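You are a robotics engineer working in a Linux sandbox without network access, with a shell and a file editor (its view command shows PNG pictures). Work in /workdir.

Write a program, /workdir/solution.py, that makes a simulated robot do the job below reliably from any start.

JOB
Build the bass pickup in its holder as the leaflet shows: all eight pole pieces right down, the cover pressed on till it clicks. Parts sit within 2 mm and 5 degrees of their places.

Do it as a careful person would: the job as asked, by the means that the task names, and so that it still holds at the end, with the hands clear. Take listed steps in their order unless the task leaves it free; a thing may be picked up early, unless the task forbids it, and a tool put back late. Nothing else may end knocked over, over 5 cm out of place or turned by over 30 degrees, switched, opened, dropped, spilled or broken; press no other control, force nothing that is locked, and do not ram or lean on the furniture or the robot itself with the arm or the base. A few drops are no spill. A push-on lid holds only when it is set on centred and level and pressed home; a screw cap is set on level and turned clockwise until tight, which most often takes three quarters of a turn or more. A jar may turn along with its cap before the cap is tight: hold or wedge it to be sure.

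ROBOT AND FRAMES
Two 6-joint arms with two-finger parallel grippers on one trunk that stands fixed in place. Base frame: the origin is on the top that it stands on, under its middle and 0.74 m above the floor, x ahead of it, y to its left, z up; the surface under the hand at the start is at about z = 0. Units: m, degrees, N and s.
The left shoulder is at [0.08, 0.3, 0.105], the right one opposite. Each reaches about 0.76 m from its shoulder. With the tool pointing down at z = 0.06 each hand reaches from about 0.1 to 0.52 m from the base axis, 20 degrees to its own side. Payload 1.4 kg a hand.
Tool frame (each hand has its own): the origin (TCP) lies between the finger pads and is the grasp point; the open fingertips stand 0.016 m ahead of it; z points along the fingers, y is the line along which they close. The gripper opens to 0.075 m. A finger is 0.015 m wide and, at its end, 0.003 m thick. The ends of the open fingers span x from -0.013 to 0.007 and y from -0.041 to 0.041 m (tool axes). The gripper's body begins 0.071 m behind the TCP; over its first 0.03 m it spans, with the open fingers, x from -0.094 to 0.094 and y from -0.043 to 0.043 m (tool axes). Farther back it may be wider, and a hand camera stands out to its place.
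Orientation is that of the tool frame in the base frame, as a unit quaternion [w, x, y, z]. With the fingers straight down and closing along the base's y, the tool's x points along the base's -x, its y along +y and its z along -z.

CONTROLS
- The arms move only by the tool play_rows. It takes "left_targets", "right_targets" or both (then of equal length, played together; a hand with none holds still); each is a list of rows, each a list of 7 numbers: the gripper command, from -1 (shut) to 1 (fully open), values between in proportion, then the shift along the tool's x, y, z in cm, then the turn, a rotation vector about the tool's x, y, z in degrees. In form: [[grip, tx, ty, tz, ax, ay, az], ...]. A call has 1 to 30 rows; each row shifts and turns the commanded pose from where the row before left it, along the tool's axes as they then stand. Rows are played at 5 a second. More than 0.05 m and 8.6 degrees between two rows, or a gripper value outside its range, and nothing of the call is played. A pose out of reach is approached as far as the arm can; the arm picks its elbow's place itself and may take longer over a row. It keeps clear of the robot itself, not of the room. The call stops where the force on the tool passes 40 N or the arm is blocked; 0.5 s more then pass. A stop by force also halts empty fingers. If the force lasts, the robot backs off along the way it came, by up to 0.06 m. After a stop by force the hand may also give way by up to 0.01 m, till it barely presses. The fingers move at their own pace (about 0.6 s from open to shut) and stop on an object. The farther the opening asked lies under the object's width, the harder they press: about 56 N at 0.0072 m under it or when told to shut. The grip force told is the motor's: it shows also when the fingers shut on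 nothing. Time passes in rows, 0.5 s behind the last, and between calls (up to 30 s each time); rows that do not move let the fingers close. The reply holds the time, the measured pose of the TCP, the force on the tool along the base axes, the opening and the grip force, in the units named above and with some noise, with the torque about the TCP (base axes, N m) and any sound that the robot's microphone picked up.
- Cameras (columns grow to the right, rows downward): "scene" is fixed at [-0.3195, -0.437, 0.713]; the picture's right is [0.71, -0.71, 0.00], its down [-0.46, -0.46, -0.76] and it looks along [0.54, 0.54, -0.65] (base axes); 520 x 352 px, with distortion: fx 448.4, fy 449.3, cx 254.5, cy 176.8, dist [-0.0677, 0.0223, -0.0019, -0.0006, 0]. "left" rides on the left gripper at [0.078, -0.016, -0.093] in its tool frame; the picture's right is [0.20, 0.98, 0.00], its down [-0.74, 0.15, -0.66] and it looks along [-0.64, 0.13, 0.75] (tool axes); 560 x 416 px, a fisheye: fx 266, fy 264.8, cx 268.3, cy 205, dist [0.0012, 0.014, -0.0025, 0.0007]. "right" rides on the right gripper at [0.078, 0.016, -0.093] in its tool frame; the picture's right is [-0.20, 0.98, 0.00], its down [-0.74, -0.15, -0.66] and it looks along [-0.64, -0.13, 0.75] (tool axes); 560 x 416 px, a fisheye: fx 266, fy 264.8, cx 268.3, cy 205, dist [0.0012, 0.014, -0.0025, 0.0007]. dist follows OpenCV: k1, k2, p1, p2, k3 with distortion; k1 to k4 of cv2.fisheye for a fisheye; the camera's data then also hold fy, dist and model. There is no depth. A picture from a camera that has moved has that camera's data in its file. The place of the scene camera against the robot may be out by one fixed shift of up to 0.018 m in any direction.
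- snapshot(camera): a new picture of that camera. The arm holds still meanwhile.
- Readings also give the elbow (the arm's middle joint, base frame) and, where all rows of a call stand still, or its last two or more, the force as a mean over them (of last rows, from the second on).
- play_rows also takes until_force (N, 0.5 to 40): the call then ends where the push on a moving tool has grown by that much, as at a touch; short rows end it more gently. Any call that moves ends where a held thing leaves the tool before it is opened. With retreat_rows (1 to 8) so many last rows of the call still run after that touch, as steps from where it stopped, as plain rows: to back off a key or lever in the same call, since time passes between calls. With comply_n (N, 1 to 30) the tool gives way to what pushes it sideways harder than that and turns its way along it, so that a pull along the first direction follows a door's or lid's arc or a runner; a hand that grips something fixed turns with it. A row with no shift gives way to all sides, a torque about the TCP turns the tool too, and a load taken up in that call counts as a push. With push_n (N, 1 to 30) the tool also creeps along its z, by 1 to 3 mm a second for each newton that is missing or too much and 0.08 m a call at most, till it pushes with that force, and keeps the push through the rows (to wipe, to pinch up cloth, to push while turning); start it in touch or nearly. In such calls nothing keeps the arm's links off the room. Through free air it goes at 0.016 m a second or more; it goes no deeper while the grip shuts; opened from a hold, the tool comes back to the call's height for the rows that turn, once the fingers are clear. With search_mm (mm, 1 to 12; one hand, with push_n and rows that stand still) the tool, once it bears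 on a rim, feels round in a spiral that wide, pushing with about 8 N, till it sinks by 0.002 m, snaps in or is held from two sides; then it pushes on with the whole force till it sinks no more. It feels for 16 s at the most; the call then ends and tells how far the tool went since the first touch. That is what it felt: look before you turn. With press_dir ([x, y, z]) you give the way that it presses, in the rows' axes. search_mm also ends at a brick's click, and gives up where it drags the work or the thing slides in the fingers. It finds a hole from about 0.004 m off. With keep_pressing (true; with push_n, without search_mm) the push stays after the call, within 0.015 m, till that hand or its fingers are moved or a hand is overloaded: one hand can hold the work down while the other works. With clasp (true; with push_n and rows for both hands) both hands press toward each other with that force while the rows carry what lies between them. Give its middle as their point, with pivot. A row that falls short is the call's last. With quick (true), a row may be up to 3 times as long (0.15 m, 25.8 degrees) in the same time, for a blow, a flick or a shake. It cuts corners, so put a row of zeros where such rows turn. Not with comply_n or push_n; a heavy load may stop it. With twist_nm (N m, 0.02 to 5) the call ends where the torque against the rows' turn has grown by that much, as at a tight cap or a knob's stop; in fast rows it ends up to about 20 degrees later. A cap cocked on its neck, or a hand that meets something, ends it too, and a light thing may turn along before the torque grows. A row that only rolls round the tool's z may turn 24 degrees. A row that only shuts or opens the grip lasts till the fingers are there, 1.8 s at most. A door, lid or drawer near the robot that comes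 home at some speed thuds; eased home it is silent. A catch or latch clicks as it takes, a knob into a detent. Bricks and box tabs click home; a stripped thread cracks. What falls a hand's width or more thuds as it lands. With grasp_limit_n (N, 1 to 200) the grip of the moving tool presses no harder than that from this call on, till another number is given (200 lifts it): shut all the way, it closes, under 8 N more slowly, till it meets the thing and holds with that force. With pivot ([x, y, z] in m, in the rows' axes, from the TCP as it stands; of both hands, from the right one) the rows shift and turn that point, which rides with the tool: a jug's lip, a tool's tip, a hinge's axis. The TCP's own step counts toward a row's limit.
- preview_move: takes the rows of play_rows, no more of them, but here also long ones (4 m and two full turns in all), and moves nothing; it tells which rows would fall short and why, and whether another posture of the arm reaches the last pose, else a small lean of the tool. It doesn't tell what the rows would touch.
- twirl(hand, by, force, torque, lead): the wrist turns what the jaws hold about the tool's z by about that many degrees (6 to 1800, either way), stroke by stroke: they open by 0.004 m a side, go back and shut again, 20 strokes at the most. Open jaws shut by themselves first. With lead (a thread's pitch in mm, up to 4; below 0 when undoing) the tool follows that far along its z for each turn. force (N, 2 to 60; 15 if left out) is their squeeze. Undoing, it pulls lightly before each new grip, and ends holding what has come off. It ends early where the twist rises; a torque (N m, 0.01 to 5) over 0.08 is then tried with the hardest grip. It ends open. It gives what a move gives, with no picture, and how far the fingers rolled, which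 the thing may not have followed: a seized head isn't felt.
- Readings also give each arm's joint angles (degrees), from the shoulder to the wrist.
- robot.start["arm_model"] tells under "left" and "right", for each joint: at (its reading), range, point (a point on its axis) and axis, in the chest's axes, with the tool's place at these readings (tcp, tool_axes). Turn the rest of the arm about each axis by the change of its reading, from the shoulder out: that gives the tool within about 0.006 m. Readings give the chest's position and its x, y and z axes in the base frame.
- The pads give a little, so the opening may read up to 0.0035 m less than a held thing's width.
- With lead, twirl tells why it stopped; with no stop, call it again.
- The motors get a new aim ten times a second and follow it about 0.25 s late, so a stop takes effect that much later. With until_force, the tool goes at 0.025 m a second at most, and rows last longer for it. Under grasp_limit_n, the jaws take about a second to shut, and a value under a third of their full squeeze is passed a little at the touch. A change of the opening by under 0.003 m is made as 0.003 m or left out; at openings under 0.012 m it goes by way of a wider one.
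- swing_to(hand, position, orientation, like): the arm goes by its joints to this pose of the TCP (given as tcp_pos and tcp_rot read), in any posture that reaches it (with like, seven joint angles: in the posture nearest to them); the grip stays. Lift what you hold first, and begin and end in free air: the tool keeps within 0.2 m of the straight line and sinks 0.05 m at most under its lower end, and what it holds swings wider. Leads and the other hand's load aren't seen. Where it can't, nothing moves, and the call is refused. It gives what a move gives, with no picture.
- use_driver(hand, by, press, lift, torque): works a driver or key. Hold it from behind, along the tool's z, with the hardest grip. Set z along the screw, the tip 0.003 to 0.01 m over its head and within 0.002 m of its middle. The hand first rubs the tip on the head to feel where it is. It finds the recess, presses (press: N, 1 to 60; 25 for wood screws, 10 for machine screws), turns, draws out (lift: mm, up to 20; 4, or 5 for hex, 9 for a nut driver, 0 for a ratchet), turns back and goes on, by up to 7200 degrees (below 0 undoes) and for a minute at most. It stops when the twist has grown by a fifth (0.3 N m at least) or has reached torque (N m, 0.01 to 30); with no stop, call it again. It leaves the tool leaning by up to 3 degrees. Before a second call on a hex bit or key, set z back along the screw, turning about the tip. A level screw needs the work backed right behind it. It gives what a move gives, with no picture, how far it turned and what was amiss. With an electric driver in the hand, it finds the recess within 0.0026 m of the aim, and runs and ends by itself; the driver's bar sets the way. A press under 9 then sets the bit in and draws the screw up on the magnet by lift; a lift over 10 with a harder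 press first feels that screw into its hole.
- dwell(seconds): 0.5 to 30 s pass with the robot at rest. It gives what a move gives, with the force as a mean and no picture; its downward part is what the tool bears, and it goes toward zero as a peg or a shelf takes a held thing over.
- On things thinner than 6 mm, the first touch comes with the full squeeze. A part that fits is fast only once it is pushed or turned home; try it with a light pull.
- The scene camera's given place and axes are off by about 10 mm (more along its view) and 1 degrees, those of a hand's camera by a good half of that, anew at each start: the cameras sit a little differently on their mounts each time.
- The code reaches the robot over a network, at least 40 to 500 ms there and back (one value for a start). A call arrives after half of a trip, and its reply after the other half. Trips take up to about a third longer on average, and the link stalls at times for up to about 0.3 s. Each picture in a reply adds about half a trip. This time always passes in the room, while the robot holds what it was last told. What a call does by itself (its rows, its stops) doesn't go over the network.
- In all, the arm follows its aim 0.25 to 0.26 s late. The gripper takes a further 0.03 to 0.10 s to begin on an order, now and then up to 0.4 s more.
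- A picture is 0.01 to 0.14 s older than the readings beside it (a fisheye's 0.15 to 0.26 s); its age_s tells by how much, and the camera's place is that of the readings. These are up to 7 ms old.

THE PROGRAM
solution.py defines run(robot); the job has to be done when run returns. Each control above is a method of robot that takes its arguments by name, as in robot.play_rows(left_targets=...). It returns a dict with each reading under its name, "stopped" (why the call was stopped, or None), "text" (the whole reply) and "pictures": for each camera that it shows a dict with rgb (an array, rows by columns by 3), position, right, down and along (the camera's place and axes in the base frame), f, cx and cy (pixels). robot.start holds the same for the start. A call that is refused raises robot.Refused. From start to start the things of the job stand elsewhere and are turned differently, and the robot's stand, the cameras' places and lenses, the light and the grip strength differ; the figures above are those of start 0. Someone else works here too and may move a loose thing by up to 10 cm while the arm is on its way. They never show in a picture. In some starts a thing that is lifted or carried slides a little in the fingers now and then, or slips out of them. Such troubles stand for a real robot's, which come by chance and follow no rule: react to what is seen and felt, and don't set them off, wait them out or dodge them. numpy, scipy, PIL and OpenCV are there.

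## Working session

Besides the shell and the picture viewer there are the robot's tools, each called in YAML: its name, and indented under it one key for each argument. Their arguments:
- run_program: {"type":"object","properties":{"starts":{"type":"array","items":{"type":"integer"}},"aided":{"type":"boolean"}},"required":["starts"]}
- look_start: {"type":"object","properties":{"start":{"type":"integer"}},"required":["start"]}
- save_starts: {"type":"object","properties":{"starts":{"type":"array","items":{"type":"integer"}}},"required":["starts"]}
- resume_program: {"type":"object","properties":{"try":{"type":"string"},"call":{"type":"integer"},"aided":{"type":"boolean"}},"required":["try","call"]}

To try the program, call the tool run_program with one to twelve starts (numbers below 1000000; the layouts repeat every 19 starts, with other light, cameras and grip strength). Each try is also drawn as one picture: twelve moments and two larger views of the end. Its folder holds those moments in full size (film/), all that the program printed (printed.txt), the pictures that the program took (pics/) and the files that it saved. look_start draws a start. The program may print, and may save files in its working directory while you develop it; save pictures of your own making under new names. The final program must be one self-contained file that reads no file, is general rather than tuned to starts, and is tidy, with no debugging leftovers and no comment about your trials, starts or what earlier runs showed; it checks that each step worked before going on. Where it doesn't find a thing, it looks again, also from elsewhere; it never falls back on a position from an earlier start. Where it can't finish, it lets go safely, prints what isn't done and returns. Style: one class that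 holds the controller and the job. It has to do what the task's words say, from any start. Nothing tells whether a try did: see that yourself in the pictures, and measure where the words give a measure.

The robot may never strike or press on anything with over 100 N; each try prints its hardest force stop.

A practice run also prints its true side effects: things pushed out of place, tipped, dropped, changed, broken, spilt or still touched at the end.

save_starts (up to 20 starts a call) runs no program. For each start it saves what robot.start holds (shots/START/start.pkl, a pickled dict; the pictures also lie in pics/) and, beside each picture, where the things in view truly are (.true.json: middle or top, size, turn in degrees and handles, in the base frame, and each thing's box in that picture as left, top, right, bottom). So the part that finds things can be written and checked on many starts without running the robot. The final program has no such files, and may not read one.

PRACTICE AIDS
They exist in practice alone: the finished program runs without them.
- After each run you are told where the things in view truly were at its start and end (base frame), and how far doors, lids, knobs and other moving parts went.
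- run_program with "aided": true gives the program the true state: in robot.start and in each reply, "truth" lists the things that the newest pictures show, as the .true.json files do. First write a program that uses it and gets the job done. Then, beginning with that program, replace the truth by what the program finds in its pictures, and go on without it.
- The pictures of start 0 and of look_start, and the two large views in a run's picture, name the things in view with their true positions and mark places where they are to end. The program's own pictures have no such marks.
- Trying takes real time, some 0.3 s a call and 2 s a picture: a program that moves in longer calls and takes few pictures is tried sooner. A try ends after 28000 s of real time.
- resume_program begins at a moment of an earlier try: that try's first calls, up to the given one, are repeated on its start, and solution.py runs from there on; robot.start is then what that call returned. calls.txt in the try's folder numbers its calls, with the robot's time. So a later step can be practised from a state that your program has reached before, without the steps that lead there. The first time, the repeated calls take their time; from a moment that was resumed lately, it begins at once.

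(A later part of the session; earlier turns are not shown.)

```bash
cd /workdir; cat src/a_head.py
```

```text
"""Builds the bass pickup in its holder: baseplate, two coils, eight pole pieces, cover.

The arms are soft and their readings are off, so everything is steered by the hand cameras.
One Kalman filter holds the arms' errors, the cameras' mounts and the pose of every thing; it
is fed by fitting each thing's edges to the pictures.  Lengths are in metres and angles in
radians unless they are written with MM or DEG.  A thing's frame lies in the middle of its
foot, with x along its long side.
"""
from itertools import combinations, islice
from types import SimpleNamespace as Record

import cv2
import numpy as np
from scipy.ndimage import gaussian_filter1d
from scipy.spatial.transform import Rotation

MM, DEG = 0.001, np.pi / 180
QUADRANTS = np.array([(1, 1), (-1, 1), (1, -1), (-1, -1)])


# ---------------------------------------------------------------- rigid motions

def turn(axis, angle):
    """Rotation matrix about the x (0), y (1) or z (2) axis."""
    i, j = (axis + 1) % 3, (axis + 2) % 3
    matrix = np.eye(3)
    matrix[i, i] = matrix[j, j] = np.cos(angle)
    matrix[j, i] = np.sin(angle)
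    matrix[i, j] = -matrix[j, i]
    return matrix


def frame(position=(0, 0, 0), axes=np.eye(3)):
    pose = np.eye(4)
    pose[:3, :3], pose[:3, 3] = axes, position
    return pose


def level(x, y, z, yaw):
    return frame((x, y, z), turn(2, yaw))


def inverse(pose):
    return frame(-pose[:3, :3].T @ pose[:3, 3], pose[:3, :3].T)


def moved(pose, points):
    return points @ pose[:3, :3].T + pose[:3, 3]


def from_twist(twist):
    return frame(twist[:3], cv2.Rodrigues(np.array(twist[3:], float))[0])


def to_twist(pose):
    return np.r_[pose[:3, 3], Rotation.from_matrix(pose[:3, :3]).as_rotvec()]


def yaw_of(pose):
    return np.arctan2(pose[1, 0], pose[0, 0])


def raised(pose, height):
    return frame((0, 0, height)) @ pose


def spread(shift, angle):
    """Standard deviations of a twist, given in millimetres and degrees."""
    return np.r_[np.ones(3) * shift * MM, np.ones(3) * angle * DEG]


# ---------------------------------------------------------------- the arms

DOWN = np.diag([-1.0, 1.0, -1.0])
UPPER_ARM, FOREARM, WRIST = 0.264, np.array([0.245, 0, 0.06]), 0.074
HAND = np.array([0.044, 0, 0.1663])
JOINT_LOW = np.array([-148, -88, -88, -178, -88, -118]) * DEG
JOINT_HIGH = np.array([148, 118, 85, -2, 88, 118]) * DEG
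FRICTION = np.array([[0.5, 1.12, 0.95, 1.25, 0.9, 0.78],        # how far a joint trails its command, forward
                     [0.5, 1.55, 1.2, 1.25, 0.9, 0.78]]) * DEG   # and backward
HOLD = np.array([0.3, 0.2, 0.2, 0.4, 0.4, 0.4]) * DEG            # a lead that takes up the play and moves nothing
SCATTER = np.array([0.09, 0.15, 0.2, 0.12, 0.1, 0.1]) * DEG      # how finely a joint can be set
BACKLASH = np.array([0.21, 0.05, 0.03, 0.15, 0.11, 0.11]) * DEG
STIFFNESS = np.array([80.0, 80.0, 80.0, 10.0, 10.0, 10.0])       # N m per radian
SHOULDER = np.eye(6)[1]
RUN_UP, SHOULDER_STEP = 0.65 * DEG, 1.3 * DEG      # a shorter step may not break a joint loose
ROW_UNITS = spread(10, 1)
FULL_OPENING, TRAVEL_HEIGHT, HOVER = 0.075, 0.095, 0.0055

# An arm's part of the filter's state: errors of its joints, of its stand, its hand and its camera.
OFFSET, PLAY, SAG, DRIFT, FOOT, PALM, MOUNT = (np.arange(6) + 6 * k for k in range(7))
DRIFT_SIZE = np.array([0.05, 0.05, 0.05, 0.07, 0.07, 0.06]) * DEG
ARM_MEAN = np.r_[np.zeros(6), BACKLASH, np.array([0, -0.1, -0.42, -0.3, -0.3, 0]) * DEG, np.zeros(6),
                 spread(0, (0, -1, 0)), spread((-1.6, 0, -1), 0), np.zeros(6)]
ARM_SPREAD = np.r_[np.array([0.4, 0.3, 0.3, 2.2, 1.5, 2.2]) * DEG, np.full(6, 0.05 * DEG),
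                   np.array([0, 0.04, 0.1, 0.3, 0.5, 0]) * DEG, DRIFT_SIZE,
                   spread(40, (0.2, 0.25, 0.1)), spread((0.6, 0.6, 1.0), 0.2), spread((5, 4, 6), 0.5)]


def forward(base, joints):
    axes = turn(2, joints[0])
    position = base + axes[:, 0] * 0.02
    for angle, link in zip(joints[1:4], ((0, 0, UPPER_ARM), FOREARM, (0, 0, -WRIST))):
        axes = axes @ turn(1, angle)
        position = position + axes @ link
    axes = axes @ turn(0, joints[4]) @ turn(2, joints[5]) @ DOWN
    return frame(position + axes @ HAND, axes)


def backward(base, pose):
    """Joint angles for a tool pose; None if it is out of reach."""
    wrist = pose[:3, 3] - pose[:3, :3] @ HAND - base
    swing = np.arctan2(wrist[1], wrist[0])
    axes = turn(2, -swing) @ pose[:3, :3] @ DOWN
    pitch = np.arctan2(axes[0, 2], axes[2, 2])
    out = np.hypot(wrist[0], wrist[1]) - 0.02 + WRIST * np.sin(pitch)
    up = wrist[2] + WRIST * np.cos(pitch)
    fore = np.linalg.norm(FOREARM)
    cosine = (out ** 2 + up ** 2 - UPPER_ARM ** 2 - fore ** 2) / (2 * UPPER_ARM * fore)
    if abs(cosine) > 1:
        return None
    bend = np.arccos(cosine)
    shoulder = np.arctan2(out, up) - np.arctan2(fore * np.sin(bend), UPPER_ARM + fore * cosine)
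    elbow = bend - np.arctan2(FOREARM[0], FOREARM[2])
    return np.array([swing, shoulder, elbow, pitch - shoulder - elbow,
                     -np.arcsin(axes[1, 2]), np.arctan2(axes[1, 0], axes[1, 1])])


def jacobian(base, joints):
    """Shift and turn of the tool, in base axes, per radian of each joint."""
    pose = forward(base, joints)
    columns = []
    for step in np.eye(6) * 1e-6:
        other = forward(base, joints + step)
        spin = other[:3, :3] @ pose[:3, :3].T
        columns.append(np.r_[other[:3, 3] - pose[:3, 3], spin[2, 1], spin[0, 2], spin[1, 0]])
    return np.array(columns).T * 1e6


def gravity_load(base, joints):
    """Rough measure of the weight that each joint bears."""
    motion = jacobian(base, joints)
    hand = forward(base, joints)[:3, :3] @ (-0.044, 0, -0.13)
    load = motion[2] + np.cross(hand, (0, 0, 1)) @ motion[3:]
    load[1] -= 0.2 * np.sin(joints[1])
    return 10 * load


def joint_margin(joints):
    return -np.pi if joints is None else min((joints - JOINT_LOW).min(), (JOINT_HIGH - joints).min())


def hand_pose(position, yaw=0.0, lean=0.0):
    """Tool pointing down, facing along yaw, its fingers leaning forward by lean."""
    return frame(position, turn(2, yaw) @ turn(1, -lean) @ DOWN)


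# ---------------------------------------------------------------- edge models
# A model is a table of edge samples.  Each has a point, a tangent, an outward direction, the
# side from which it is seen (1 from outside, -1 from inside, 0 always) and colour weights
# under which the inside is the brighter (all zero: any change of colour will do), and a weight.

POINT, TANGENT, OUTWARD, SIDE, COLOUR, WEIGHT = slice(0, 3), slice(3, 6), slice(6, 9), 9, slice(10, 13), 13
WARM, BRIGHT, ANY = np.array([1.0, 0, -1.0]), np.array([0.4, 0.45, 0.15]), np.zeros(3)
YELLOW, CREAM = np.array([0.5, 0.5, -1.0]), np.array([0.55, 0.45, 0])
DARK, BROWN, LIT = np.array([-0.1, -0.3, -0.6]), np.array([0.3, 0, -1.0]), np.array([0.2, 0.2, 0.8])


def samples(points, tangents, outward, side, colour):
    table = np.ones((len(points), 14))
    table[:, POINT], table[:, TANGENT], table[:, OUTWARD] = np.array(points) * MM, tangents, outward
    table[:, SIDE], table[:, COLOUR] = side, colour
    return table


def flat_edges(points, outward, z, side, colour):
    """Level edges, given for one quadrant and mirrored into all four."""
    points = (QUADRANTS[:, None] * points).reshape(-1, 2)
    outward = (QUADRANTS[:, None] * outward).reshape(-1, 2)
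    outward = np.c_[outward, np.zeros(len(points))]
    return samples(np.c_[points, np.full(len(points), z)], np.cross((0, 0, 1), outward), outward, side, colour)


def straight(start, end, z, count, side, colour):
    along = np.subtract(end, start) / np.linalg.norm(np.subtract(end, start))
    points = np.linspace(start + 1.2 * along, end - 1.2 * along, count)
    return flat_edges(points, np.tile((along[1], -along[0]), (count, 1)), z, side, colour)


def arc(centre, radius, z, count, side, colour, sweep=360):
    angles = (np.arange(count) + 0.5) * sweep * DEG / count
    outward = np.c_[np.cos(angles), np.sin(angles)]
    return flat_edges(centre + radius * outward, outward, z, side, colour)


def outline(a, b, radius, z, side, colour):
    """A rounded rectangle of half sizes a and b."""
    parts = [straight((a - radius, b), (0, b), z, round((a - radius) / 3.5), side, colour)]
    if b - radius > 4:
        parts.append(straight((a, 0), (a, b - radius), z, round((b - radius) / 3), side, colour))
    if radius:
        parts.append(arc((a - radius, b - radius), radius, z, round(radius / 1.7), side, colour, 90))
    return np.vstack(parts)


def doubtful(edges):
    edges[:, WEIGHT] = 0.05
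    return edges


def board_edges(a, b, height):
    return np.vstack([outline(a, b, 0, height, -1, WARM), outline(a, b, 0, height, 1, LIT), outline(a, b, 0, 0, 1, BROWN)])


def nest_edges(z_notch, z_rim, side):
    return np.vstack([straight((27.9, 21), (0, 21), z_notch, 8, side, -WARM),
                      straight((27.9, 27.9), (27.9, 21), z_notch, 3, side, -WARM),
                      straight((53.55, 30.9), (27.9, 30.9), z_rim, 8, side, -WARM),
                      straight((53.55, 0), (53.55, 30.9), z_rim, 10, side, -WARM)])


def post_edges(eye, x, y, radius, heights, colour):
    """The two flanks of an upright round post, as they are seen from eye."""
    flank = np.cross((0, 0, 1), eye / MM - (x, y, 0))
    flank /= np.linalg.norm(flank) + 1e-12
    return np.vstack([samples([(x, y, z) + radius * outward for z in heights], (0, 0, 1), outward, 0, colour)
                      for outward in (flank, -flank)])


FINGER_OUTER = np.array([(7, 2.95, 16), (7.2, 7.7, -11.5), (7.4, 22.8, -48)])
FINGER_INNER = np.array([(7, 0, 16), (-4.5, 0, 16), (-20.4, 0.13, -2.4), (-40.3, 1.7, -23.7), (-56.6, 2.75, -41.8)])


def finger_edges(opening):
    """Outline of both fingers in the tool frame; the inner edges show only when they are wide apart."""
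    runs = [(*FINGER_OUTER[:2], 8, (0, 1, 0)), (*FINGER_OUTER[1:], 12, (0, 1, 0)),
            (FINGER_INNER[0], FINGER_OUTER[0], 1, (0, 0, 1))]
    if opening > 0.045:
        runs += [(*FINGER_INNER[k:k + 2], count, (0, -1, 0)) for k, count in enumerate((2, 6, 6, 5))]
    table = []
    for start, end, count, outward in runs:
        share = (np.arange(count) + 1) / (count + 1)
        points = start + np.outer(share, end - start) + (0, opening / 2 / MM, 0)
        for mirror in np.array([(1, 1, 1), (1, -1, 1)]):
            table.append(samples(points * mirror, (end - start) * mirror / np.linalg.norm(end - start),
                                 outward * mirror, 0, DARK))
    return np.vstack(table)


def box(a, b, z0, z1, x0=None):
    return np.array([(-a if x0 is None else x0, -b, z0), (a, b, z1)]) * MM


def kind(count, size, rests, edges, colour, boxes=(), posts=()):
    """count: how many there are; size: half length, half width, height; rests: heights it is found at."""
    return Record(count=count, size=np.array(size) * MM, rests=np.array(rests) * MM, colour=colour,
                  edges=np.vstack(edges), boxes=list(boxes), posts=posts)


KINDS = {
    "holder": kind(1, (84.3, 49.5, 12), [0], [
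        board_edges(84.3, 49.5, 12),
        nest_edges(12, 12, 1), nest_edges(21.9, 25.35, -1), arc((72.7, 37.9), 4.15, 12.3, 10, 0, -WARM)], "wood",
        [box(53.55, 21, 12, 21.9), box(53.55, 30.9, 12, 24.4, 27.9), box(-27.9, 30.9, 12, 24.4, -53.55)]),
    "block": kind(1, (72.5, 39.8, 11), [0], [
        board_edges(72.5, 39.8, 11),
        *[arc((x, 22), 5.4, 11, 8, 0, (-1, 0, 0.5)) for x in (18, 54)]], "wood"),
    "coil": kind(2, (44.85, 11.05, 14), [0], [
        outline(44.85, 11.05, 9.15, 14, -1, CREAM), outline(44.85, 11.05, 9.15, 13.5, 1, CREAM),
        *[arc((x, 0), 4.92, 14, 8, 0, -BRIGHT, 180) for x in (9.5, 28.5)],
        arc((40.45, 0), 1.7, 14, 3, 0, -BRIGHT, 180)], "cream"),
    "cover": kind(1, (48.6, 26.65, 18), [0], [
        outline(48.2, 26.25, 4.9, 18, -1, DARK), outline(48.6, 26.65, 5.3, 0, 1, DARK),
        *[arc((x, 12), 5.37, 18.1, 10, 0, ANY) for x in (9.5, 28.5)]], "black"),
    "plate": kind(1, (48.85, 26.55, 2.6), [18, 0], [
        outline(48.85, 26.55, 4.9, 2.6, -1, YELLOW), *[doubtful(outline(48.85, 26.55, 4.9, z, 1, YELLOW)) for z in (0, 2.6)]], "brass",
        posts=[(x, y, 1.3, (3.5, 5, 6.5, 8), -BRIGHT) for x, y in QUADRANTS * (40.45, 12)]),
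    "pole": kind(8, (4.75, 4.75, 21), [0], [arc((0, 0), 4.7, 20.4, 4, 0, ANY, 90), arc((0, 0), 4.7, 0.9, 3, 1, ANY, 90)], "steel",
                 posts=[(0, 0, 4.75, np.linspace(1.5, 19.5, 9), ANY)]),
}
BLOCK_HOLES = np.array([(x, y, 4) for x in (-54, -18, 18, 54) for y in (-22, 22)]) * MM
POLE_RANGE = 0.3      # beyond this a pole is too small to be told
LEAFLET_LENGTH, LEAFLET_HEIGHT, LEAFLET_LEAN = 0.42, 0.27, 20 * DEG
GROUND = np.dstack([*np.mgrid[0.3:0.72:0.004, -0.56:0.56:0.004], np.zeros((105, 280))])      # where the leaflet may stand


# ---------------------------------------------------------------- gripping and keeping clear

def handling(grip_line, entry, caught, depth, turns, miss, tilt, yaw):
    """grip_line: height of the fingertips over the part's foot; entry: height over its seat at which it first
    touches; caught: how far it is in, from there, when it cannot miss any more; depth: how far the hand leads it
    in; turns: in how many ways it fits; then the misses that will do."""
    return Record(grip_line=grip_line * MM, entry=entry * MM, caught=caught * MM, depth=depth * MM,
                  turns=np.arange(turns) * 2 * np.pi / turns, tolerance=spread(miss, (tilt, tilt, yaw)))


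HANDLING = {"plate": handling(-4, 3.5, 2.3, 3.5, 2, 0.6, 1.2, 0.7), "coil": handling(10.5, 7.4, 1.8, 3, 2, 0.45, 1.2, 0.55),
            "pole": handling(12.5, 14, 3, 11, 24, 0.5, 1.5, 25), "cover": handling(8, 14.1, 5, 11, 2, 0.6, 1.2, 0.7)}
LEANS = np.array([5, 10, 0, 15, -5, 20, -10, 25, -16, 30, -22, 35, -28, -34]) * DEG
PINCH = np.array([0, 0, 0.012])      # the point between the pads that a part is held at
NEST_FLOOR, ROW, PITCH = 0.0219, 0.012, 0.019
# The robot's own mast and the stands of its arms: each has a place, heights and the radii there.
COLUMNS = [((0, 0), (0.065, 0.075, 0.125, 0.135), (0.05, 0.035, 0.035, 0.02)),
           *[((0.06, y), (0.06, 0.08, 0.13, 0.15, 0.17), (0.048, 0.062, 0.062, 0.05, 0)) for y in (0.3, -0.3)]]
REST_SIZE = np.array([0.06, 0.02, 0.018])

# Views of the left hand, mirrored for the right one: x, y, z, yaw and lean in degrees, and perhaps an opening.
SURVEY = [(0.33, 0.29, 0.12, 0, 0, 0.075), (0.24, 0.25, 0.14, -90, 0, 0.04), (0.17, 0.10, 0.12, -100, 0), (0.32, 0.06, 0.12, -45, 10)]
MORE_VIEWS = [(0.38, 0.17, 0.11, -20, 10), (0.38, 0.38, 0.11, 30, 10), (0.24, 0.43, 0.12, 60, 0), (0.26, 0.16, 0.11, 10, 0),
              (0.25, 0.02, 0.11, -110, 5), (0.35, 0.22, 0.11, -110, 0)]


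def grip_pose(line, lean):
    """The tool's pose in the frame of a part, with its fingertips at the height line."""
    tips = 0.004 * np.cos(lean) + max(0.007 * np.sin(lean), -0.0045 * np.sin(lean))
    return hand_pose((0, 0, line + tips), 0, lean) @ frame(-PINCH)


def hand_points(side, opening):
    """Points on the fingers, the gripper's body, its camera and the wrist, in the tool frame."""
    points = [(x, y, z) for x in np.linspace(-94, 20, 6) for y in (-44, -20, 0, 20, 44) for z in (-69, -105)]
    points += [(x, y - 16 * side, z) for x in (45, 70, 94) for y in (-16, 0, 16) for z in (-76, -115)]
    points += [(108, -16 * side, -98)]
    points += [(45 * np.cos(a) - 44, 45 * np.sin(a), z) for a in np.arange(8) * 45 * DEG for z in (-150, -200, -250)]
    for z in (16, 12, 8, 3, -3, -10, -18, -28, -40, -55):
        far = np.interp(-z, -FINGER_INNER[1:, 2], FINGER_INNER[1:, 0])
        thick = np.interp(-z, -FINGER_OUTER[:, 2], FINGER_OUTER[:, 1])
        points += [(x, mirror * (opening / 2 / MM + y), z) for x in np.linspace(far, 7, 3 + round(-far / 7))
                   for y in (0, thick) for mirror in (1, -1)]
    return np.array(points) * MM


def body_points(name):
    a, b, height = KINDS[name].size
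    return np.array([(x, y, z) for x in np.linspace(-a, a, 2 + round(a / 0.006))
                     for y in np.linspace(-b, b, 2 + round(b / 0.006)) for z in (0, height)])


def robot_distance(points):
    return min((np.linalg.norm(points[:, :2] - place, axis=1) - np.interp(points[:, 2], heights, radii)).min()
               for place, heights, radii in COLUMNS)


def box_distance(points, bounds):
    beyond = np.maximum(bounds[0] - points, points - bounds[1])
    return (np.linalg.norm(beyond.clip(0), axis=1) + beyond.max(1).clip(None, 0)).min()


# ---------------------------------------------------------------- pictures

def project(lens, points):
    """Pixels of points given in a fisheye camera's frame."""
    off_axis = np.hypot(points[..., 0], points[..., 1]) + 1e-12
    angle = np.arctan2(off_axis, points[..., 2])
    scale = angle * np.polyval([*lens["dist"][::-1], 1], angle * angle) / off_axis
    return np.stack([lens["f"] * scale * points[..., 0] + lens["cx"],
                     lens["fy"] * scale * points[..., 1] + lens["cy"]], -1)


def camera_pose(picture):
    left, _, right = np.linalg.svd(np.array([picture["right"], picture["down"], picture["along"]]).T)
    return frame(picture["position"], left @ right)


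def pick_pixels(image, pixels, mode=cv2.INTER_LINEAR):
    pixels = pixels.astype(np.float32)
    return cv2.remap(image, pixels[..., 0], pixels[..., 1], mode)


def hidden(points, eye, bounds, slack=0.0004):
    """Which points a box hides from the eye."""
    rays = eye - points + 1e-12
    near, far = (bounds[0] + slack - points) / rays, (bounds[1] - slack - points) / rays
    return np.maximum(np.minimum(near, far).max(1), 0) < np.minimum(np.maximum(near, far).min(1), 1)


def edge_pixels(lens, pose, edges):
    """Pixel, tangent and outward normal of each edge sample."""
    points = edges[:, POINT]
    pixels = project(lens, moved(pose, points))
    along = project(lens, moved(pose, points + 1e-4 * edges[:, TANGENT])) - pixels
    outward = project(lens, moved(pose, points + 1e-4 * edges[:, OUTWARD])) - pixels
    along /= np.linalg.norm(along, axis=1, keepdims=True) + 1e-12
    normals = along[:, ::-1] * (1, -1)
    return pixels, along, normals * np.where((normals * outward).sum(1) < 0, -1, 1)[:, None]


def edge_motion(lens, pose, points, normals):
    """Pixels that each sample moves along its normal per unit of a twist of its thing."""
    pixels = project(lens, moved(pose, points))
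    shift = np.stack([((project(lens, moved(pose, points + step)) - pixels) * normals).sum(1)
                      for step in np.eye(3) * 1e-6], 1) * 1e6
    return np.c_[shift, np.cross(points, shift)]


def find_edges(shot, pose, edges, reach):
    """The likeliest edge within reach pixels of each sample: its pixel, normal and strength."""
    pixels, along, normals = edge_pixels(shot.lens, pose, edges)
    steps = np.arange(-reach - 3, reach + 3.01, 0.5)
    scan = pixels[:, None] + steps[:, None] * normals[:, None]
    profile = sum(pick_pixels(shot.light, scan + k * along[:, None], cv2.INTER_CUBIC) for k in (-0.8, 0, 0.8)) / 3
    change = -2 * gaussian_filter1d(profile, 1.6, axis=1, order=1)
    weights = edges[:, None, COLOUR]
    slope = np.where(weights.any(2), (change * weights).sum(2), np.linalg.norm(change, axis=2) / np.sqrt(3))
    peaks = np.zeros(slope.shape, bool)
    peaks[:, 6:-6] = (slope[:, 6:-6] >= slope[:, 5:-7]) & (slope[:, 6:-6] > slope[:, 7:-5])
    merit = np.where(peaks, slope * np.exp(-0.5 * (steps / (1.1 * reach)) ** 2), 0)
    rows, best = np.arange(len(edges)), merit.argmax(1).clip(1)
    before, top, after = (slope[rows, best + k] for k in (-1, 0, 1))
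    offset = steps[best] + (0.25 * (before - after) / np.minimum(before - 2 * top + after, -1e-9)).clip(-0.5, 0.5)
    brightness = profile[rows, best].mean(1) + 1
    strength = np.where(merit[rows, best] > 0, top / (0.7 + 0.02 * brightness), 0)
    return pixels + offset[:, None] * normals, normals, strength, np.tanh(4 * change[rows, best].mean(1) / brightness)


def fit_edges(shot, pose, edges, prior):
    """Fits a model to a picture, starting from pose with the covariance prior.

    A seventh unknown lets the bright side of all edges swell.  Gives the pose in the camera's
    frame, the edges' information matrix and remaining pull there, and the share of the samples
    that found their edge."""
    points, weights = edges[:, POINT], edges[:, WEIGHT]
    motion = edge_motion(shot.lens, pose, points, edge_pixels(shot.lens, pose, edges)[2])
    doubt = np.sqrt(np.percentile(((motion @ prior) * motion).sum(1), 80))
    stiffness, guess = np.diag([0.0] * 6 + [0.25 ** -2]), np.zeros(7)
    stiffness[:6, :6] = np.linalg.inv(prior)
    for reach in [r for r in (12, 8, 5) if r < 4 * doubt] + [3, 2, 1.5]:
        current = pose @ from_twist(guess[:6])
        found, normals, strength, swell = find_edges(shot, current, edges, reach)
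        trust = ramp(strength, 0.75, 2.25)
        motion = np.c_[edge_motion(shot.lens, current, points, normals), swell]
        for scale in max(reach / 4, 0.4) * np.array([2.5, 1.5, 1, 1, 1]):
            pixels = project(shot.lens, moved(pose @ from_twist(guess[:6]), points))
            miss = ((found - pixels) * normals).sum(1) - swell * guess[6]
            weighted = motion.T * weights * trust / (scale ** 2 + miss ** 2) * min(1, 60 / weights.sum())
            information, pull = weighted @ motion, weighted @ miss
            step = np.linalg.solve(information + stiffness, pull - stiffness @ guess)
            guess = guess + step
    pull = pull - information @ step
    coupling = information[:6, 6] / (information[6, 6] + stiffness[6, 6])
    return Record(pose=pose @ from_twist(guess[:6]), information=information[:6, :6] - np.outer(coupling, information[6, :6]),
                  pull=pull[:6], found=(abs(miss) < 0.7) * trust, match=np.average((abs(miss) < 0.7) * trust, weights=weights), edges=edges,
                  swell=guess[6])


def ends_found(fit, length):
    """For each end of a long thing: 1 if its edge was found, -1 if it was not, 0 if it is out of view."""
    ends = [fit.found[sign * fit.edges[:, 0] > length - 0.003] for sign in (1, -1)]
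    return np.array([0 if len(end) < 4 else 1 if end.mean() > 0.3 else -1 for end in ends])


def ramp(values, start, end):
    return np.clip((values - start) / (end - start), 0, 1)


def colour_map(tint, colour):
    """How much each pixel looks like a material; tint is the log colour against the table's."""
    warmth, lightness = tint[..., 0] - tint[..., 2], tint.mean(-1)
    wood = ramp(warmth, 0.6, 0.95)
    cream = ramp(tint[..., 0], 0.25, 0.5) * ramp(warmth, 0.15, 0.35) * ramp(lightness, -0.05, 0.15)
    return {"wood": wood, "cream": cream, "brass": np.maximum(wood, cream),
            "black": ramp(lightness, -0.35, -0.7)}[colour]


def footprint_kernel(name, yaw, cell):
    """Template that answers to a thing's top in a map of its colour."""
    a, b, _ = KINDS[name].size
    grid = np.arange(-round((np.hypot(a, b) + 0.014) / cell), round((np.hypot(a, b) + 0.014) / cell) + 1) * cell
    along = abs(grid[:, None] * np.cos(yaw) + grid * np.sin(yaw))
    across = abs(grid * np.cos(yaw) - grid[:, None] * np.sin(yaw))
    outside = np.maximum(along - a, across - b)
    inside, around = outside < 0, (outside > 0.002) & (outside < 0.013)
    if name == "holder":
        nest = (along < 0.05) & (across < 0.022)
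        inside &= (along > 0.056) | (across > 0.033)
        return (inside / inside.sum() - 0.5 * around / around.sum() - 0.5 * nest / nest.sum()).astype(np.float32)
    return (inside / inside.sum() - around / around.sum()).astype(np.float32)


def disc_contrast(image, cell):
    """How far a pole's top stands out from nearly all that lies around it."""
    smooth = cv2.GaussianBlur(image, (0, 0), 0.0014 / cell)
    around = [np.roll(smooth, np.round(0.008 / cell * np.array([np.cos(a), np.sin(a)])).astype(int), (0, 1))
              for a in np.arange(12) * 30 * DEG]
    return smooth - np.sort(around, axis=0)[-3], np.median(around, axis=0)
```

```bash
cd /workdir; cat src/b_see.py
```

```text
class PickupBuilder:
    """The controller and the job."""

    def __init__(self, robot):
        self.robot = robot
        self.state, self.cov = np.zeros(0), np.zeros((0, 0))
        self.things, self.leaflet, self.heard = [], None, ""
        self.bare_table, self.paper_border = np.zeros((2, *GROUND.shape[:2]), bool)
        self.last_place, self.rest, self.failed_grips = np.array([0.3, 0, 0]), None, []
        self.arms = [self.new_arm("left", 1), self.new_arm("right", -1)]
        self.read(robot.start)
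        for arm in self.arms:
            as_read = forward(arm.base, arm.joints)
            arm.mount = inverse(as_read) @ camera_pose(robot.start["pictures"][arm.name])
            # In its starting posture a hand's place is read about right, though its turn is not.
            self.state[arm.slots] = ARM_MEAN
            self.fuse(lambda state: self.tool(arm, state), arm.slots,
                      Record(pose=as_read, information=np.diag(spread(1.5, 1e3) ** -2), pull=np.zeros(6)))

    def new_arm(self, name, side):
        return Record(name=name, side=side, base=np.array([0.06, 0.3 * side, 0.105]), slots=self.new_slots(ARM_SPREAD),
                      joints=None, command=None, aim=None, flank=np.zeros(6), friction=FRICTION.copy(), grip=1.0,
                      held=None, mount_known=False, parked=True)

    # ------------------------------------------------------------ the filter

    def new_slots(self, deviations):
        old = len(self.state)
        self.state = np.r_[self.state, np.zeros(len(deviations))]
        self.cov = np.pad(self.cov, (0, len(deviations)))
        self.cov[old:, old:] = np.diag(deviations ** 2)
        return np.arange(old, len(self.state))

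    def set_pose(self, thing, pose, deviations, arm=None):
        """Starts a thing's estimate afresh, in the table's frame or in an arm's tool frame."""
        thing.origin, thing.arm = pose, arm
        self.state[thing.slots] = self.cov[thing.slots, :] = self.cov[:, thing.slots] = 0
        self.cov[thing.slots, thing.slots] = deviations ** 2

    def add_thing(self, name, pose):
        thing = Record(name=name, kind=KINDS[name], slots=self.new_slots(np.zeros(6)), seat=None, sightings=0)
        self.set_pose(thing, pose, spread((40, 40, 0.15), (0.15, 0.15, 0.01 if name == "pole" else 20)))
        self.things.append(thing)
        return thing

    def rebase(self, thing, arm, spin=0.0):
        """Carries a thing's estimate over into an arm's tool frame or (None) back into the table's."""
        def model(state):
            pose = self.own_pose(thing, state) @ level(0, 0, 0, spin)
            return inverse(self.tool(arm, state)) @ pose if arm else self.tool(thing.arm, state) @ pose
        slots = np.r_[(arm or thing.arm).slots, thing.slots]
        pose, slope = self.linearise(model, slots, self.state)
        self.cov[thing.slots, :] = slope @ self.cov[slots, :]
        self.cov[:, thing.slots] = self.cov[:, slots] @ slope.T
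        self.state[thing.slots] = 0
        (arm or thing.arm).held = thing if arm else None
        thing.origin, thing.arm = pose, arm

    def pin(self, thing, pose, deviations, parent=None):
        """Tells the filter that a thing has this pose in its frame, or on a parent thing."""
        def model(state):
            return (inverse(self.own_pose(parent, state)) if parent else np.eye(4)) @ self.own_pose(thing, state)
        self.fuse(model, np.r_[parent.slots, thing.slots] if parent else thing.slots,
                  Record(pose=pose, information=np.diag(deviations ** -2), pull=np.zeros(6)))

    def loosen(self, thing, deviations):
        """Allows for a thing having shifted."""
        self.cov[thing.slots, thing.slots] += deviations ** 2

    def named(self, name):
        return [thing for thing in self.things if thing.name == name]

    def note_joints(self, arm, joints):
        """Takes over new joint readings; an error learnt at one place fades as the joint moves on."""
        flank = arm.flank if arm.command is None else np.tanh((arm.command - joints) / (0.25 * DEG))
        if arm.joints is not None:
            keep = np.exp(-abs(joints - arm.joints) / (12 * DEG) - 0.1 * abs(flank - arm.flank) - 0.005)
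            slots = arm.slots[DRIFT]
            self.state[slots] *= keep
            self.cov[slots, :] *= keep[:, None]
            self.cov[:, slots] *= keep
            self.cov[slots, slots] += (1 - keep ** 2) * DRIFT_SIZE ** 2
        arm.joints, arm.flank, arm.load = joints, flank, gravity_load(arm.base, joints)

    def read(self, reply):
        for arm in self.arms:
            a = np.array(reply[arm.name + "_joint angles"])
            joints = np.array([-arm.side * a[0], a[1], a[3] - 90, a[4] - 90, arm.side * (a[5] - 90), arm.side * a[6]]) * DEG
            # The tool's place is told more finely than the angles are.
            motion = jacobian(arm.base, joints)[:3]
            miss = reply[arm.name + "_tcp_pos"] - forward(arm.base, joints)[:3, 3]
            self.note_joints(arm, joints + motion.T @ np.linalg.solve(motion @ motion.T + 0.027 * np.eye(3), miss))
            arm.opening = reply[arm.name + "_gripper_width"]
            arm.force = np.array(reply[arm.name + "_contact_force"])

    def joint_error(self, arm, state, flank, load):
        """True joint angles less their readings."""
        own = state[arm.slots]
        return own[OFFSET] + own[DRIFT] - own[PLAY] * flank + own[SAG] * load

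    def foot(self, arm, state):
        """How the whole arm stands against the table."""
        return frame(arm.base) @ from_twist(state[arm.slots[FOOT]]) @ frame(-arm.base)

    def tool(self, arm, state=None):
        """Where the tool truly is."""
        state = self.state if state is None else state
        joints = arm.joints + self.joint_error(arm, state, arm.flank, arm.load)
        return self.foot(arm, state) @ forward(arm.base, joints) @ from_twist(state[arm.slots[PALM]])

    def mount(self, arm, state=None):
        return arm.mount @ from_twist((self.state if state is None else state)[arm.slots[MOUNT]])

    def camera(self, arm):
        return self.tool(arm) @ self.mount(arm)

    def own_pose(self, thing, state=None):
        """A thing's pose on the table or, if it is held, in the tool frame."""
        return thing.origin @ from_twist((self.state if state is None else state)[thing.slots])

    def pose(self, thing):
        return self.tool(thing.arm) @ self.own_pose(thing) if thing.arm else self.own_pose(thing)

    def view_model(self, arm, thing):
        """The pose of a thing (None: of the tool) in an arm's camera as a function of the state."""
        def model(state):
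            pose = inverse(self.mount(arm, state))
            if thing and not thing.arm:
                pose = pose @ inverse(self.tool(arm, state))
            return pose @ self.own_pose(thing, state) if thing else pose
        slots = arm.slots if thing and not thing.arm else arm.slots[MOUNT]
        return model, np.r_[slots, thing.slots] if thing else slots

    @staticmethod
    def linearise(model, slots, state):
        pose = model(state)
        back, columns = inverse(pose), []
        for slot in slots:
            nudged = state.copy()
            nudged[slot] += 1e-6
            change = back @ model(nudged)
            columns.append((*change[:3, 3], change[2, 1], change[0, 2], change[1, 0]))
        return pose, np.array(columns).T * 1e6

    def expect(self, arm, thing):
        """Expected pose in the camera, and its covariance."""
        model, slots = self.view_model(arm, thing)
        pose, slope = self.linearise(model, slots, self.state)
        return pose, slope @ self.cov[np.ix_(slots, slots)] @ slope.T + np.diag(spread(0.15, 0.15) ** 2)

    def fuse(self, model, slots, fit):
        """Iterated Kalman update with a fitted pose."""
        soften = np.linalg.inv(np.eye(6) + fit.information * spread(0.1, 0.12) ** 2)
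        information, start = soften @ fit.information, self.state
        for _ in range(3):
            pose, slope = self.linearise(model, slots, self.state)
            miss = to_twist(inverse(pose) @ fit.pose)
            cross = self.cov[:, slots] @ slope.T
            gain = cross @ np.linalg.inv(np.eye(6) + information @ slope @ cross[slots])
            self.state = start + gain @ (information @ (miss + slope @ (self.state - start)[slots]) + soften @ fit.pull)
            if np.linalg.norm(miss[:3]) < 3 * MM and np.linalg.norm(miss[3:]) < 1.5 * DEG:
                break
        self.cov -= gain @ information @ cross.T
        self.cov = (self.cov + self.cov.T) / 2

    # ------------------------------------------------------------ seeing

    def look(self, arm):
        """Takes a picture and brings all estimates up to date; returns the things seen."""
        return self.study(arm, self.robot.snapshot(camera=arm.name)["pictures"][arm.name])

    def study(self, arm, picture):
        self.note_joints(arm, backward(arm.base, camera_pose(picture) @ inverse(arm.mount)))
        rgb = np.asarray(picture["rgb"], np.float32)
        shot = Record(arm=arm, lens=picture, rgb=rgb, light=136 * (rgb / 200) ** 2.2, fits={}, absent=set())
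        if arm.opening > 0.018 and not arm.held:
            self.see_fingers(shot)
        shot.clear = self.clear_pixels(shot)
        shot.tint = self.tint(shot)
        self.track_all(shot)
        for name, sort in KINDS.items():
            known = self.named(name)
            if len(known) < sort.count or name == "pole" or any(self.is_overdue(shot, thing) for thing in known):
                for fit in self.detect(shot, name):
                    self.take_in(shot, name, fit)
        self.note_leaflet(shot)
        lost = [thing for thing in self.things if id(thing) in shot.absent and thing.name != "holder" and self.is_overdue(shot, thing)]
        dbg('study', self, shot, lost)
        for thing in lost:
            self.lose(thing)
        return shot

    def see_fingers(self, shot):
        """The fingers' outline tells where the camera sits on the hand."""
        arm, edges = shot.arm, finger_edges(shot.arm.opening)
        pose, prior = self.expect(arm, None)
        if not arm.mount_known:
            image = cv2.GaussianBlur(np.log(shot.light @ -DARK.astype(np.float32) + 3), (0, 0), 2.5)
            slopes = np.dstack([cv2.Sobel(image, -1, 1, 0), cv2.Sobel(image, -1, 0, 1)])
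            shifts = np.mgrid[-10:11, -8:9, -10:11].reshape(3, -1).T * 1.5 * MM
            pixels = project(shot.lens, moved(pose, edges[:, POINT] + shifts[:, None]))
            merit = (pick_pixels(slopes, pixels) * edge_pixels(shot.lens, pose, edges)[2]).sum(2).clip(-1, 1).sum(1)
            pose, prior = pose @ frame(shifts[merit.argmax()]), np.diag(spread(2, 0.6) ** 2)
        fit = fit_edges(shot, pose, edges, prior)
        dbg('fingers', self, shot, fit)
        if fit.match > 0.6:
            self.fuse(*self.view_model(arm, None), fit)
            arm.mount_known = True

    def clear_pixels(self, shot):
        """Pixels that neither the lens's rim nor the hand covers."""
        lens, arm = shot.lens, shot.arm
        clear = np.zeros(shot.rgb.shape[:2], np.uint8)
        cv2.circle(clear, (round(lens["cx"]), round(lens["cy"])), round(1.08 * lens["f"]), 1, -1)
        hulls = [np.array([(x, y, z) for x in (-94, 12) for y in (-50, 50) for z in (-59, -100)])]
        gap = arm.held.kind.size[1] + 0.0005 if arm.held else arm.opening / 2
        for mirror in (1, -1):
            for part in ([*FINGER_OUTER[:2], *FINGER_INNER[:3], (7.2, 0, -11.5)],
                         [*FINGER_OUTER[1:], *FINGER_INNER[2:], (7.2, 0, -11.5), (8, 28, -60), (8, 0, -60), (-75, 3, -60)]):
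                hulls.append((np.array(part) + (0, gap / MM, 0)) * (1, mirror, 1))
        for hull in hulls:
            points = np.linspace(hull[:, None], hull[None], 6).reshape(-1, 3) * MM
            pixels = project(lens, moved(inverse(self.mount(arm)), points))
            cv2.fillConvexPoly(clear, cv2.convexHull(pixels.round().astype(np.int32)), 0)
        return cv2.erode(clear, np.ones((5, 5), np.uint8), borderValue=0)

    def top_view(self, shot, image, z, cell, half):
        """An image as seen from above on the plane at height z: grid points, values, and which are in view."""
        camera = self.camera(shot.arm)
        middle = camera[:2, 3] + camera[:2, 2] * 0.5 * half
        steps = np.arange(-half, half, cell)
        points = np.dstack([*np.meshgrid(middle[0] + steps, middle[1] + steps, indexing="ij"), np.full((len(steps),) * 2, z)])
        return points, *self.sample(shot, image, points)

    def sample(self, shot, image, points):
        pixels = project(shot.lens, moved(inverse(self.camera(shot.arm)), points))
        return pick_pixels(image, pixels), pick_pixels(shot.clear, pixels, cv2.INTER_NEAREST) > 0

    def tint(self, shot):
        """Log colours against the table's, which is the common cool colour below the hand."""
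        logs = np.log(cv2.GaussianBlur(shot.rgb, (0, 0), 0.7) + 8)
        _, values, seen = self.top_view(shot, logs, 0, 0.004, 0.25)
        values = values[seen]
        warmth = values[:, 0] - values[:, 2]
        return logs - np.median(values[warmth < np.percentile(warmth, 5) + 0.15], axis=0)

    def visible_edges(self, shot, name, pose, thing=None):
        """The samples of a model that the camera can see, and their share of all that face it."""
        eye, sort = inverse(pose)[:3, 3], KINDS[name]
        edges = np.vstack([sort.edges, *[post_edges(eye, *post) for post in sort.posts]])
        facing = np.sign(((eye - edges[:, POINT]) * edges[:, OUTWARD]).sum(1))
        keep = (edges[:, SIDE] == 0) | (edges[:, SIDE] == facing)
        for bounds in sort.boxes:
            keep &= ~hidden(edges[:, POINT], eye, bounds)
        edges = edges[keep]
        points = moved(pose, edges[:, POINT])
        keep = pick_pixels(shot.clear, project(shot.lens, points)[None], cv2.INTER_NEAREST)[0] > 0
        if keep.any():
            camera = self.camera(shot.arm)
            for other in self.things:
                if other is not thing and (thing or other.name != name):
                    to_other = inverse(self.pose(other)) @ camera
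                    a, b, height = other.kind.size
                    for bounds in [np.array([(-a, -b, 0), (a, b, height)]), *other.kind.boxes]:
                        keep &= ~hidden(moved(to_other, points), to_other[:3, 3], bounds)
        return edges[keep], keep.mean()

    def in_view(self, shot, thing):
        """Share of a thing's edges that the picture should show."""
        if thing.arm not in (None, shot.arm):
            return 0
        pose = inverse(self.camera(shot.arm)) @ self.pose(thing)
        if np.linalg.norm(pose[:3, 3]) > (POLE_RANGE if thing.name == "pole" else 0.38):
            return 0
        return self.visible_edges(shot, thing.name, pose, thing)[1]

    def is_overdue(self, shot, thing):
        """A loose thing that should show plainly, but was not seen."""
        return (id(thing) not in shot.fits and not thing.arm and thing.seat is None
                and self.in_view(shot, thing) > 0.75)

    def track_all(self, shot):
        for thing in sorted(self.things, key=lambda thing: -thing.kind.size[0]):
            if id(thing) not in shot.fits and self.in_view(shot, thing) > (0.1 if thing.arm else 0.2):
                self.track(shot, thing)

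    def track(self, shot, thing):
        pose, prior = self.expect(shot.arm, thing)
        if np.trace(prior[:3, :3]) > ((3 if thing.name == "pole" else 8) * MM) ** 2:
            return
        edges = self.visible_edges(shot, thing.name, pose, thing)[0]
        loose = not thing.seat and not thing.arm
        fit = fit_edges(shot, pose, edges, 2 * prior)
        if fit.match < 0.6 and not thing.seat:
            wider = fit_edges(shot, pose, edges, 2 * prior + np.diag(spread((1, 1, 0.5), (0.5, 0.5, 1)) ** 2))
            fit = wider if wider.match > fit.match + 0.05 else fit
        miss = to_twist(inverse(pose) @ fit.pose)
        fit.surprise = miss @ np.linalg.solve(prior, miss)
        dbg('track', self, shot, thing, fit)
        slid = loose and thing.name != "pole" and ends_found(fit, thing.kind.size[0]).min() < 0
        # Steel and black hardly stand out in the hand's shadow; a weak match will do if it lies where it is expected.
        if fit.match > (0.33 if fit.surprise < 16 and not thing.seat else 0.5) and not slid:
            if fit.surprise > 16:
                self.loosen(thing, spread((10, 10, 0), (0, 0, 5)) if not thing.arm else spread(3, 3))
            self.accept(shot, thing, fit)
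        elif fit.match < 0.2 or slid and fit.match < 0.35:
            shot.absent.add(id(thing))

    def accept(self, shot, thing, fit):
        self.fuse(*self.view_model(shot.arm, thing), fit)
        shot.fits[id(thing)] = fit
        thing.sightings += 1

    def detect(self, shot, name):
        """Searches the whole picture for things of a kind; yields their fits."""
        if name == "pole":
            yield from self.detect_poles(shot)
            return
        sort, cell = KINDS[name], 0.0025
        for rest in sort.rests:
            points, tint, seen = self.top_view(shot, shot.tint, rest + sort.size[2], cell, 0.28)
            image = ((2 * colour_map(tint, sort.colour) - 1) * seen).astype(np.float32)
            yaws = np.arange(0, 180, 7.5) * DEG
            answers = np.array([cv2.filter2D(image, -1, footprint_kernel(name, yaw, cell), borderType=cv2.BORDER_CONSTANT)
                                for yaw in yaws])
            best = answers.max(0)
            for _ in range(sort.count + 2):
                i, j = np.unravel_index(best.argmax(), best.shape)
                if best[i, j] < 0.9:
                    break
                guess = level(*points[i, j, :2], rest, yaws[answers[:, i, j].argmax()])
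                score = best[i, j]  #D
                best[np.linalg.norm(points - points[i, j], axis=2) < 0.02 + sort.size[1]] = 0
                fit = self.verify(shot, name, guess)
                dbg('detect', self, shot, name, guess, score, fit)
                if fit and fit.match > 0.7 and ends_found(fit, sort.size[0]).sum() >= (1 if sort.colour == "wood" else 2):
                    fit.rest = rest
                    yield fit

    def detect_poles(self, shot):
        """A standing pole's top is redder than the table, and bluer than the block."""
        cell, guesses, camera = 0.00125, [], self.camera(shot.arm)
        points, tint, seen = self.top_view(shot, shot.tint, 0.021, cell, 0.22)
        contrast = disc_contrast(1.5 * tint[..., 0] - 0.5 * tint[..., 2], cell)[0]
        on_table = disc_contrast(tint[..., 0] - tint[..., 2], cell)[1] < 0.3
        peaks = (contrast == cv2.dilate(contrast, np.ones((11, 11)))) & (contrast > 0.1) & on_table & seen
        guesses += [frame((x, y, 0)) for x, y, _ in points[peaks][np.argsort(-contrast[peaks])][:20]]
        for block in self.named("block"):
            if id(block) in shot.fits:
                points, tint, seen = self.top_view(shot, shot.tint, 0.025, cell, 0.22)
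                contrast = disc_contrast(tint[..., 2], cell)[0] * seen
                for hole in moved(self.pose(block), BLOCK_HOLES):
                    near = np.linalg.norm(points[..., :2] - hole[:2], axis=2) < 0.003
                    if near.any() and contrast[near].max() > 0.15:
                        guesses.append(frame(hole))
        for guess in guesses:
            if np.linalg.norm(guess[:3, 3] - camera[:3, 3]) < POLE_RANGE and self.on_work_area(guess[:3, 3]):
                fit = self.verify(shot, "pole", guess)
                dbg('detect', self, shot, "pole", guess, 0, fit)
                if fit and fit.match > 0.6:
                    fit.rest = guess[2, 3]
                    yield fit

    def on_work_area(self, point):
        return (0.02 < point[0] < 0.56 and abs(point[1]) < 0.56 and np.hypot(*point[:2]) > 0.055
                and all(np.linalg.norm(point[:2] - arm.base[:2]) > 0.05 for arm in self.arms))

    def note_leaflet(self, shot):
        """Collects the places where the table lies bare, and those where it ends against pale paper."""
        tint, seen = self.sample(shot, shot.tint, GROUND)
        seen &= np.linalg.norm(GROUND - self.camera(shot.arm)[:3, 3], axis=2) < 0.38
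        warmth, lightness = tint[..., 0] - tint[..., 2], tint.mean(-1)
        table, paper = seen & (warmth < 0.22), seen & (warmth > 0.22) & (warmth < 0.8) & (lightness > -0.35)
        for thing in self.things:
            paper &= (abs(moved(inverse(self.pose(thing)), GROUND)[..., :2]) > thing.kind.size[:2] + 0.015).any(2)
        self.bare_table |= table & (warmth < 0.12) & (abs(lightness) < 0.4)
        self.paper_border[2:-1] |= table[:-3] & table[1:-2] & paper[2:-1] & paper[3:]
        self.leaflet = self.find_leaflet()

    def find_leaflet(self):
        """The leaflet's foot is the longest straight border; gives its middle, facing away, and half its length.

        Where its ends were not seen, it is taken to be as long as it may be."""
        depths, bins = np.arange(0.33, 0.66, 0.002), np.arange(-0.6, 0.6, 0.006)

        def tally(cells, yaw):
            return np.histogram2d(*(GROUND[cells] @ turn(2, yaw)).T[:2], (depths, bins))[0]
        best = (0,)
        for yaw in np.arange(-30, 30.1) * DEG:
            counts = tally(self.paper_border, yaw)
            lines = counts[:-2] + counts[1:-1] + counts[2:] > 0
            row = lines.sum(1).argmax()
            if lines[row].sum() > best[0]:
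                best = lines[row].sum(), yaw, row, lines[row]
        if best[0] < 18:
            return None
        _, yaw, row, border = best
        bare_behind = tally(self.bare_table, yaw)[row + 5:row + 17].sum(0) > 5
        merit = np.convolve(np.where(bare_behind, -1, border), np.ones(round(LEAFLET_LENGTH / 0.006)), "valid")
        first, last = bins[np.flatnonzero(merit >= merit.max() - 2)[[0, -1]]]
        middle = level(0, 0, 0, yaw) @ frame((depths[row], (first + last + LEAFLET_LENGTH) / 2, 0))
        return middle, (last - first + LEAFLET_LENGTH) / 2

    def verify(self, shot, name, guess):
        """Fits a model near a guessed pose; None if that place is taken or mostly out of view."""
        for thing in self.things:
            inside = abs(moved(inverse(self.pose(thing)), guess[:3, 3])[:2]) < thing.kind.size[:2] + 0.003
            in_block = thing.name == "block" and name == "pole" and guess[2, 3] > 0.002
            if inside.all() and not thing.arm and not in_block and (id(thing) in shot.fits or thing.seat is not None):
                return None
        doubt = spread((4, 4, 3), (2, 2, 5)) if not shot.fits else spread((4, 4, 1), (0.5, 0.5, 5))
        if name == "pole":
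            doubt = np.minimum(doubt, spread((1, 1, 3), (2, 2, 0.1)))
        best = None
        for shift in (0,) if name == "pole" else (0, 0.007, -0.007, 0.014, -0.014):
            pose = inverse(self.camera(shot.arm)) @ guess @ frame((shift, 0, 0))
            for scale in (1, 0.5):
                edges, share = self.visible_edges(shot, name, pose)
                if share < 0.6:
                    return best
                fit = fit_edges(shot, pose, edges, np.diag(doubt * scale) ** 2)
                pose = fit.pose
            if not best or fit.match > best.match:
                best = fit
            if best.match > 0.93 or best.match < 0.3:
                break
        return best

    def take_in(self, shot, name, fit):
        """Ties a find to the known thing that it agrees with, or else enters it as new."""
        unseen = [thing for thing in self.things
                  if thing.name == name and id(thing) not in shot.fits and not thing.arm and thing.seat is None]
        for thing in unseen:
            pose, prior = self.expect(shot.arm, thing)
            if pose[:3, 0] @ fit.pose[:3, 0] < 0:
                flip = np.array([-1, -1, 1, -1, -1, 1])
                fit.pose = fit.pose @ level(0, 0, 0, np.pi)
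                fit.information, fit.pull = fit.information * np.outer(flip, flip), fit.pull * flip
            miss = to_twist(inverse(pose) @ fit.pose)
            if name == "holder" or miss @ np.linalg.solve(prior + np.diag(spread(1.5, 1.5) ** 2), miss) < 16:
                break
        else:
            pose = self.camera(shot.arm) @ fit.pose
            if name != "pole" and len(self.named(name)) >= KINDS[name].count:
                if not unseen:
                    return
                gone = min(unseen, key=lambda thing: np.linalg.norm(self.pose(thing)[:3, 3] - pose[:3, 3]))
                self.things = [thing for thing in self.things if thing is not gone]
            thing = self.add_thing(name, level(*pose[:2, 3], fit.rest, 0 if name == "pole" else yaw_of(pose)))
        self.accept(shot, thing, fit)
        self.track_all(shot)
```

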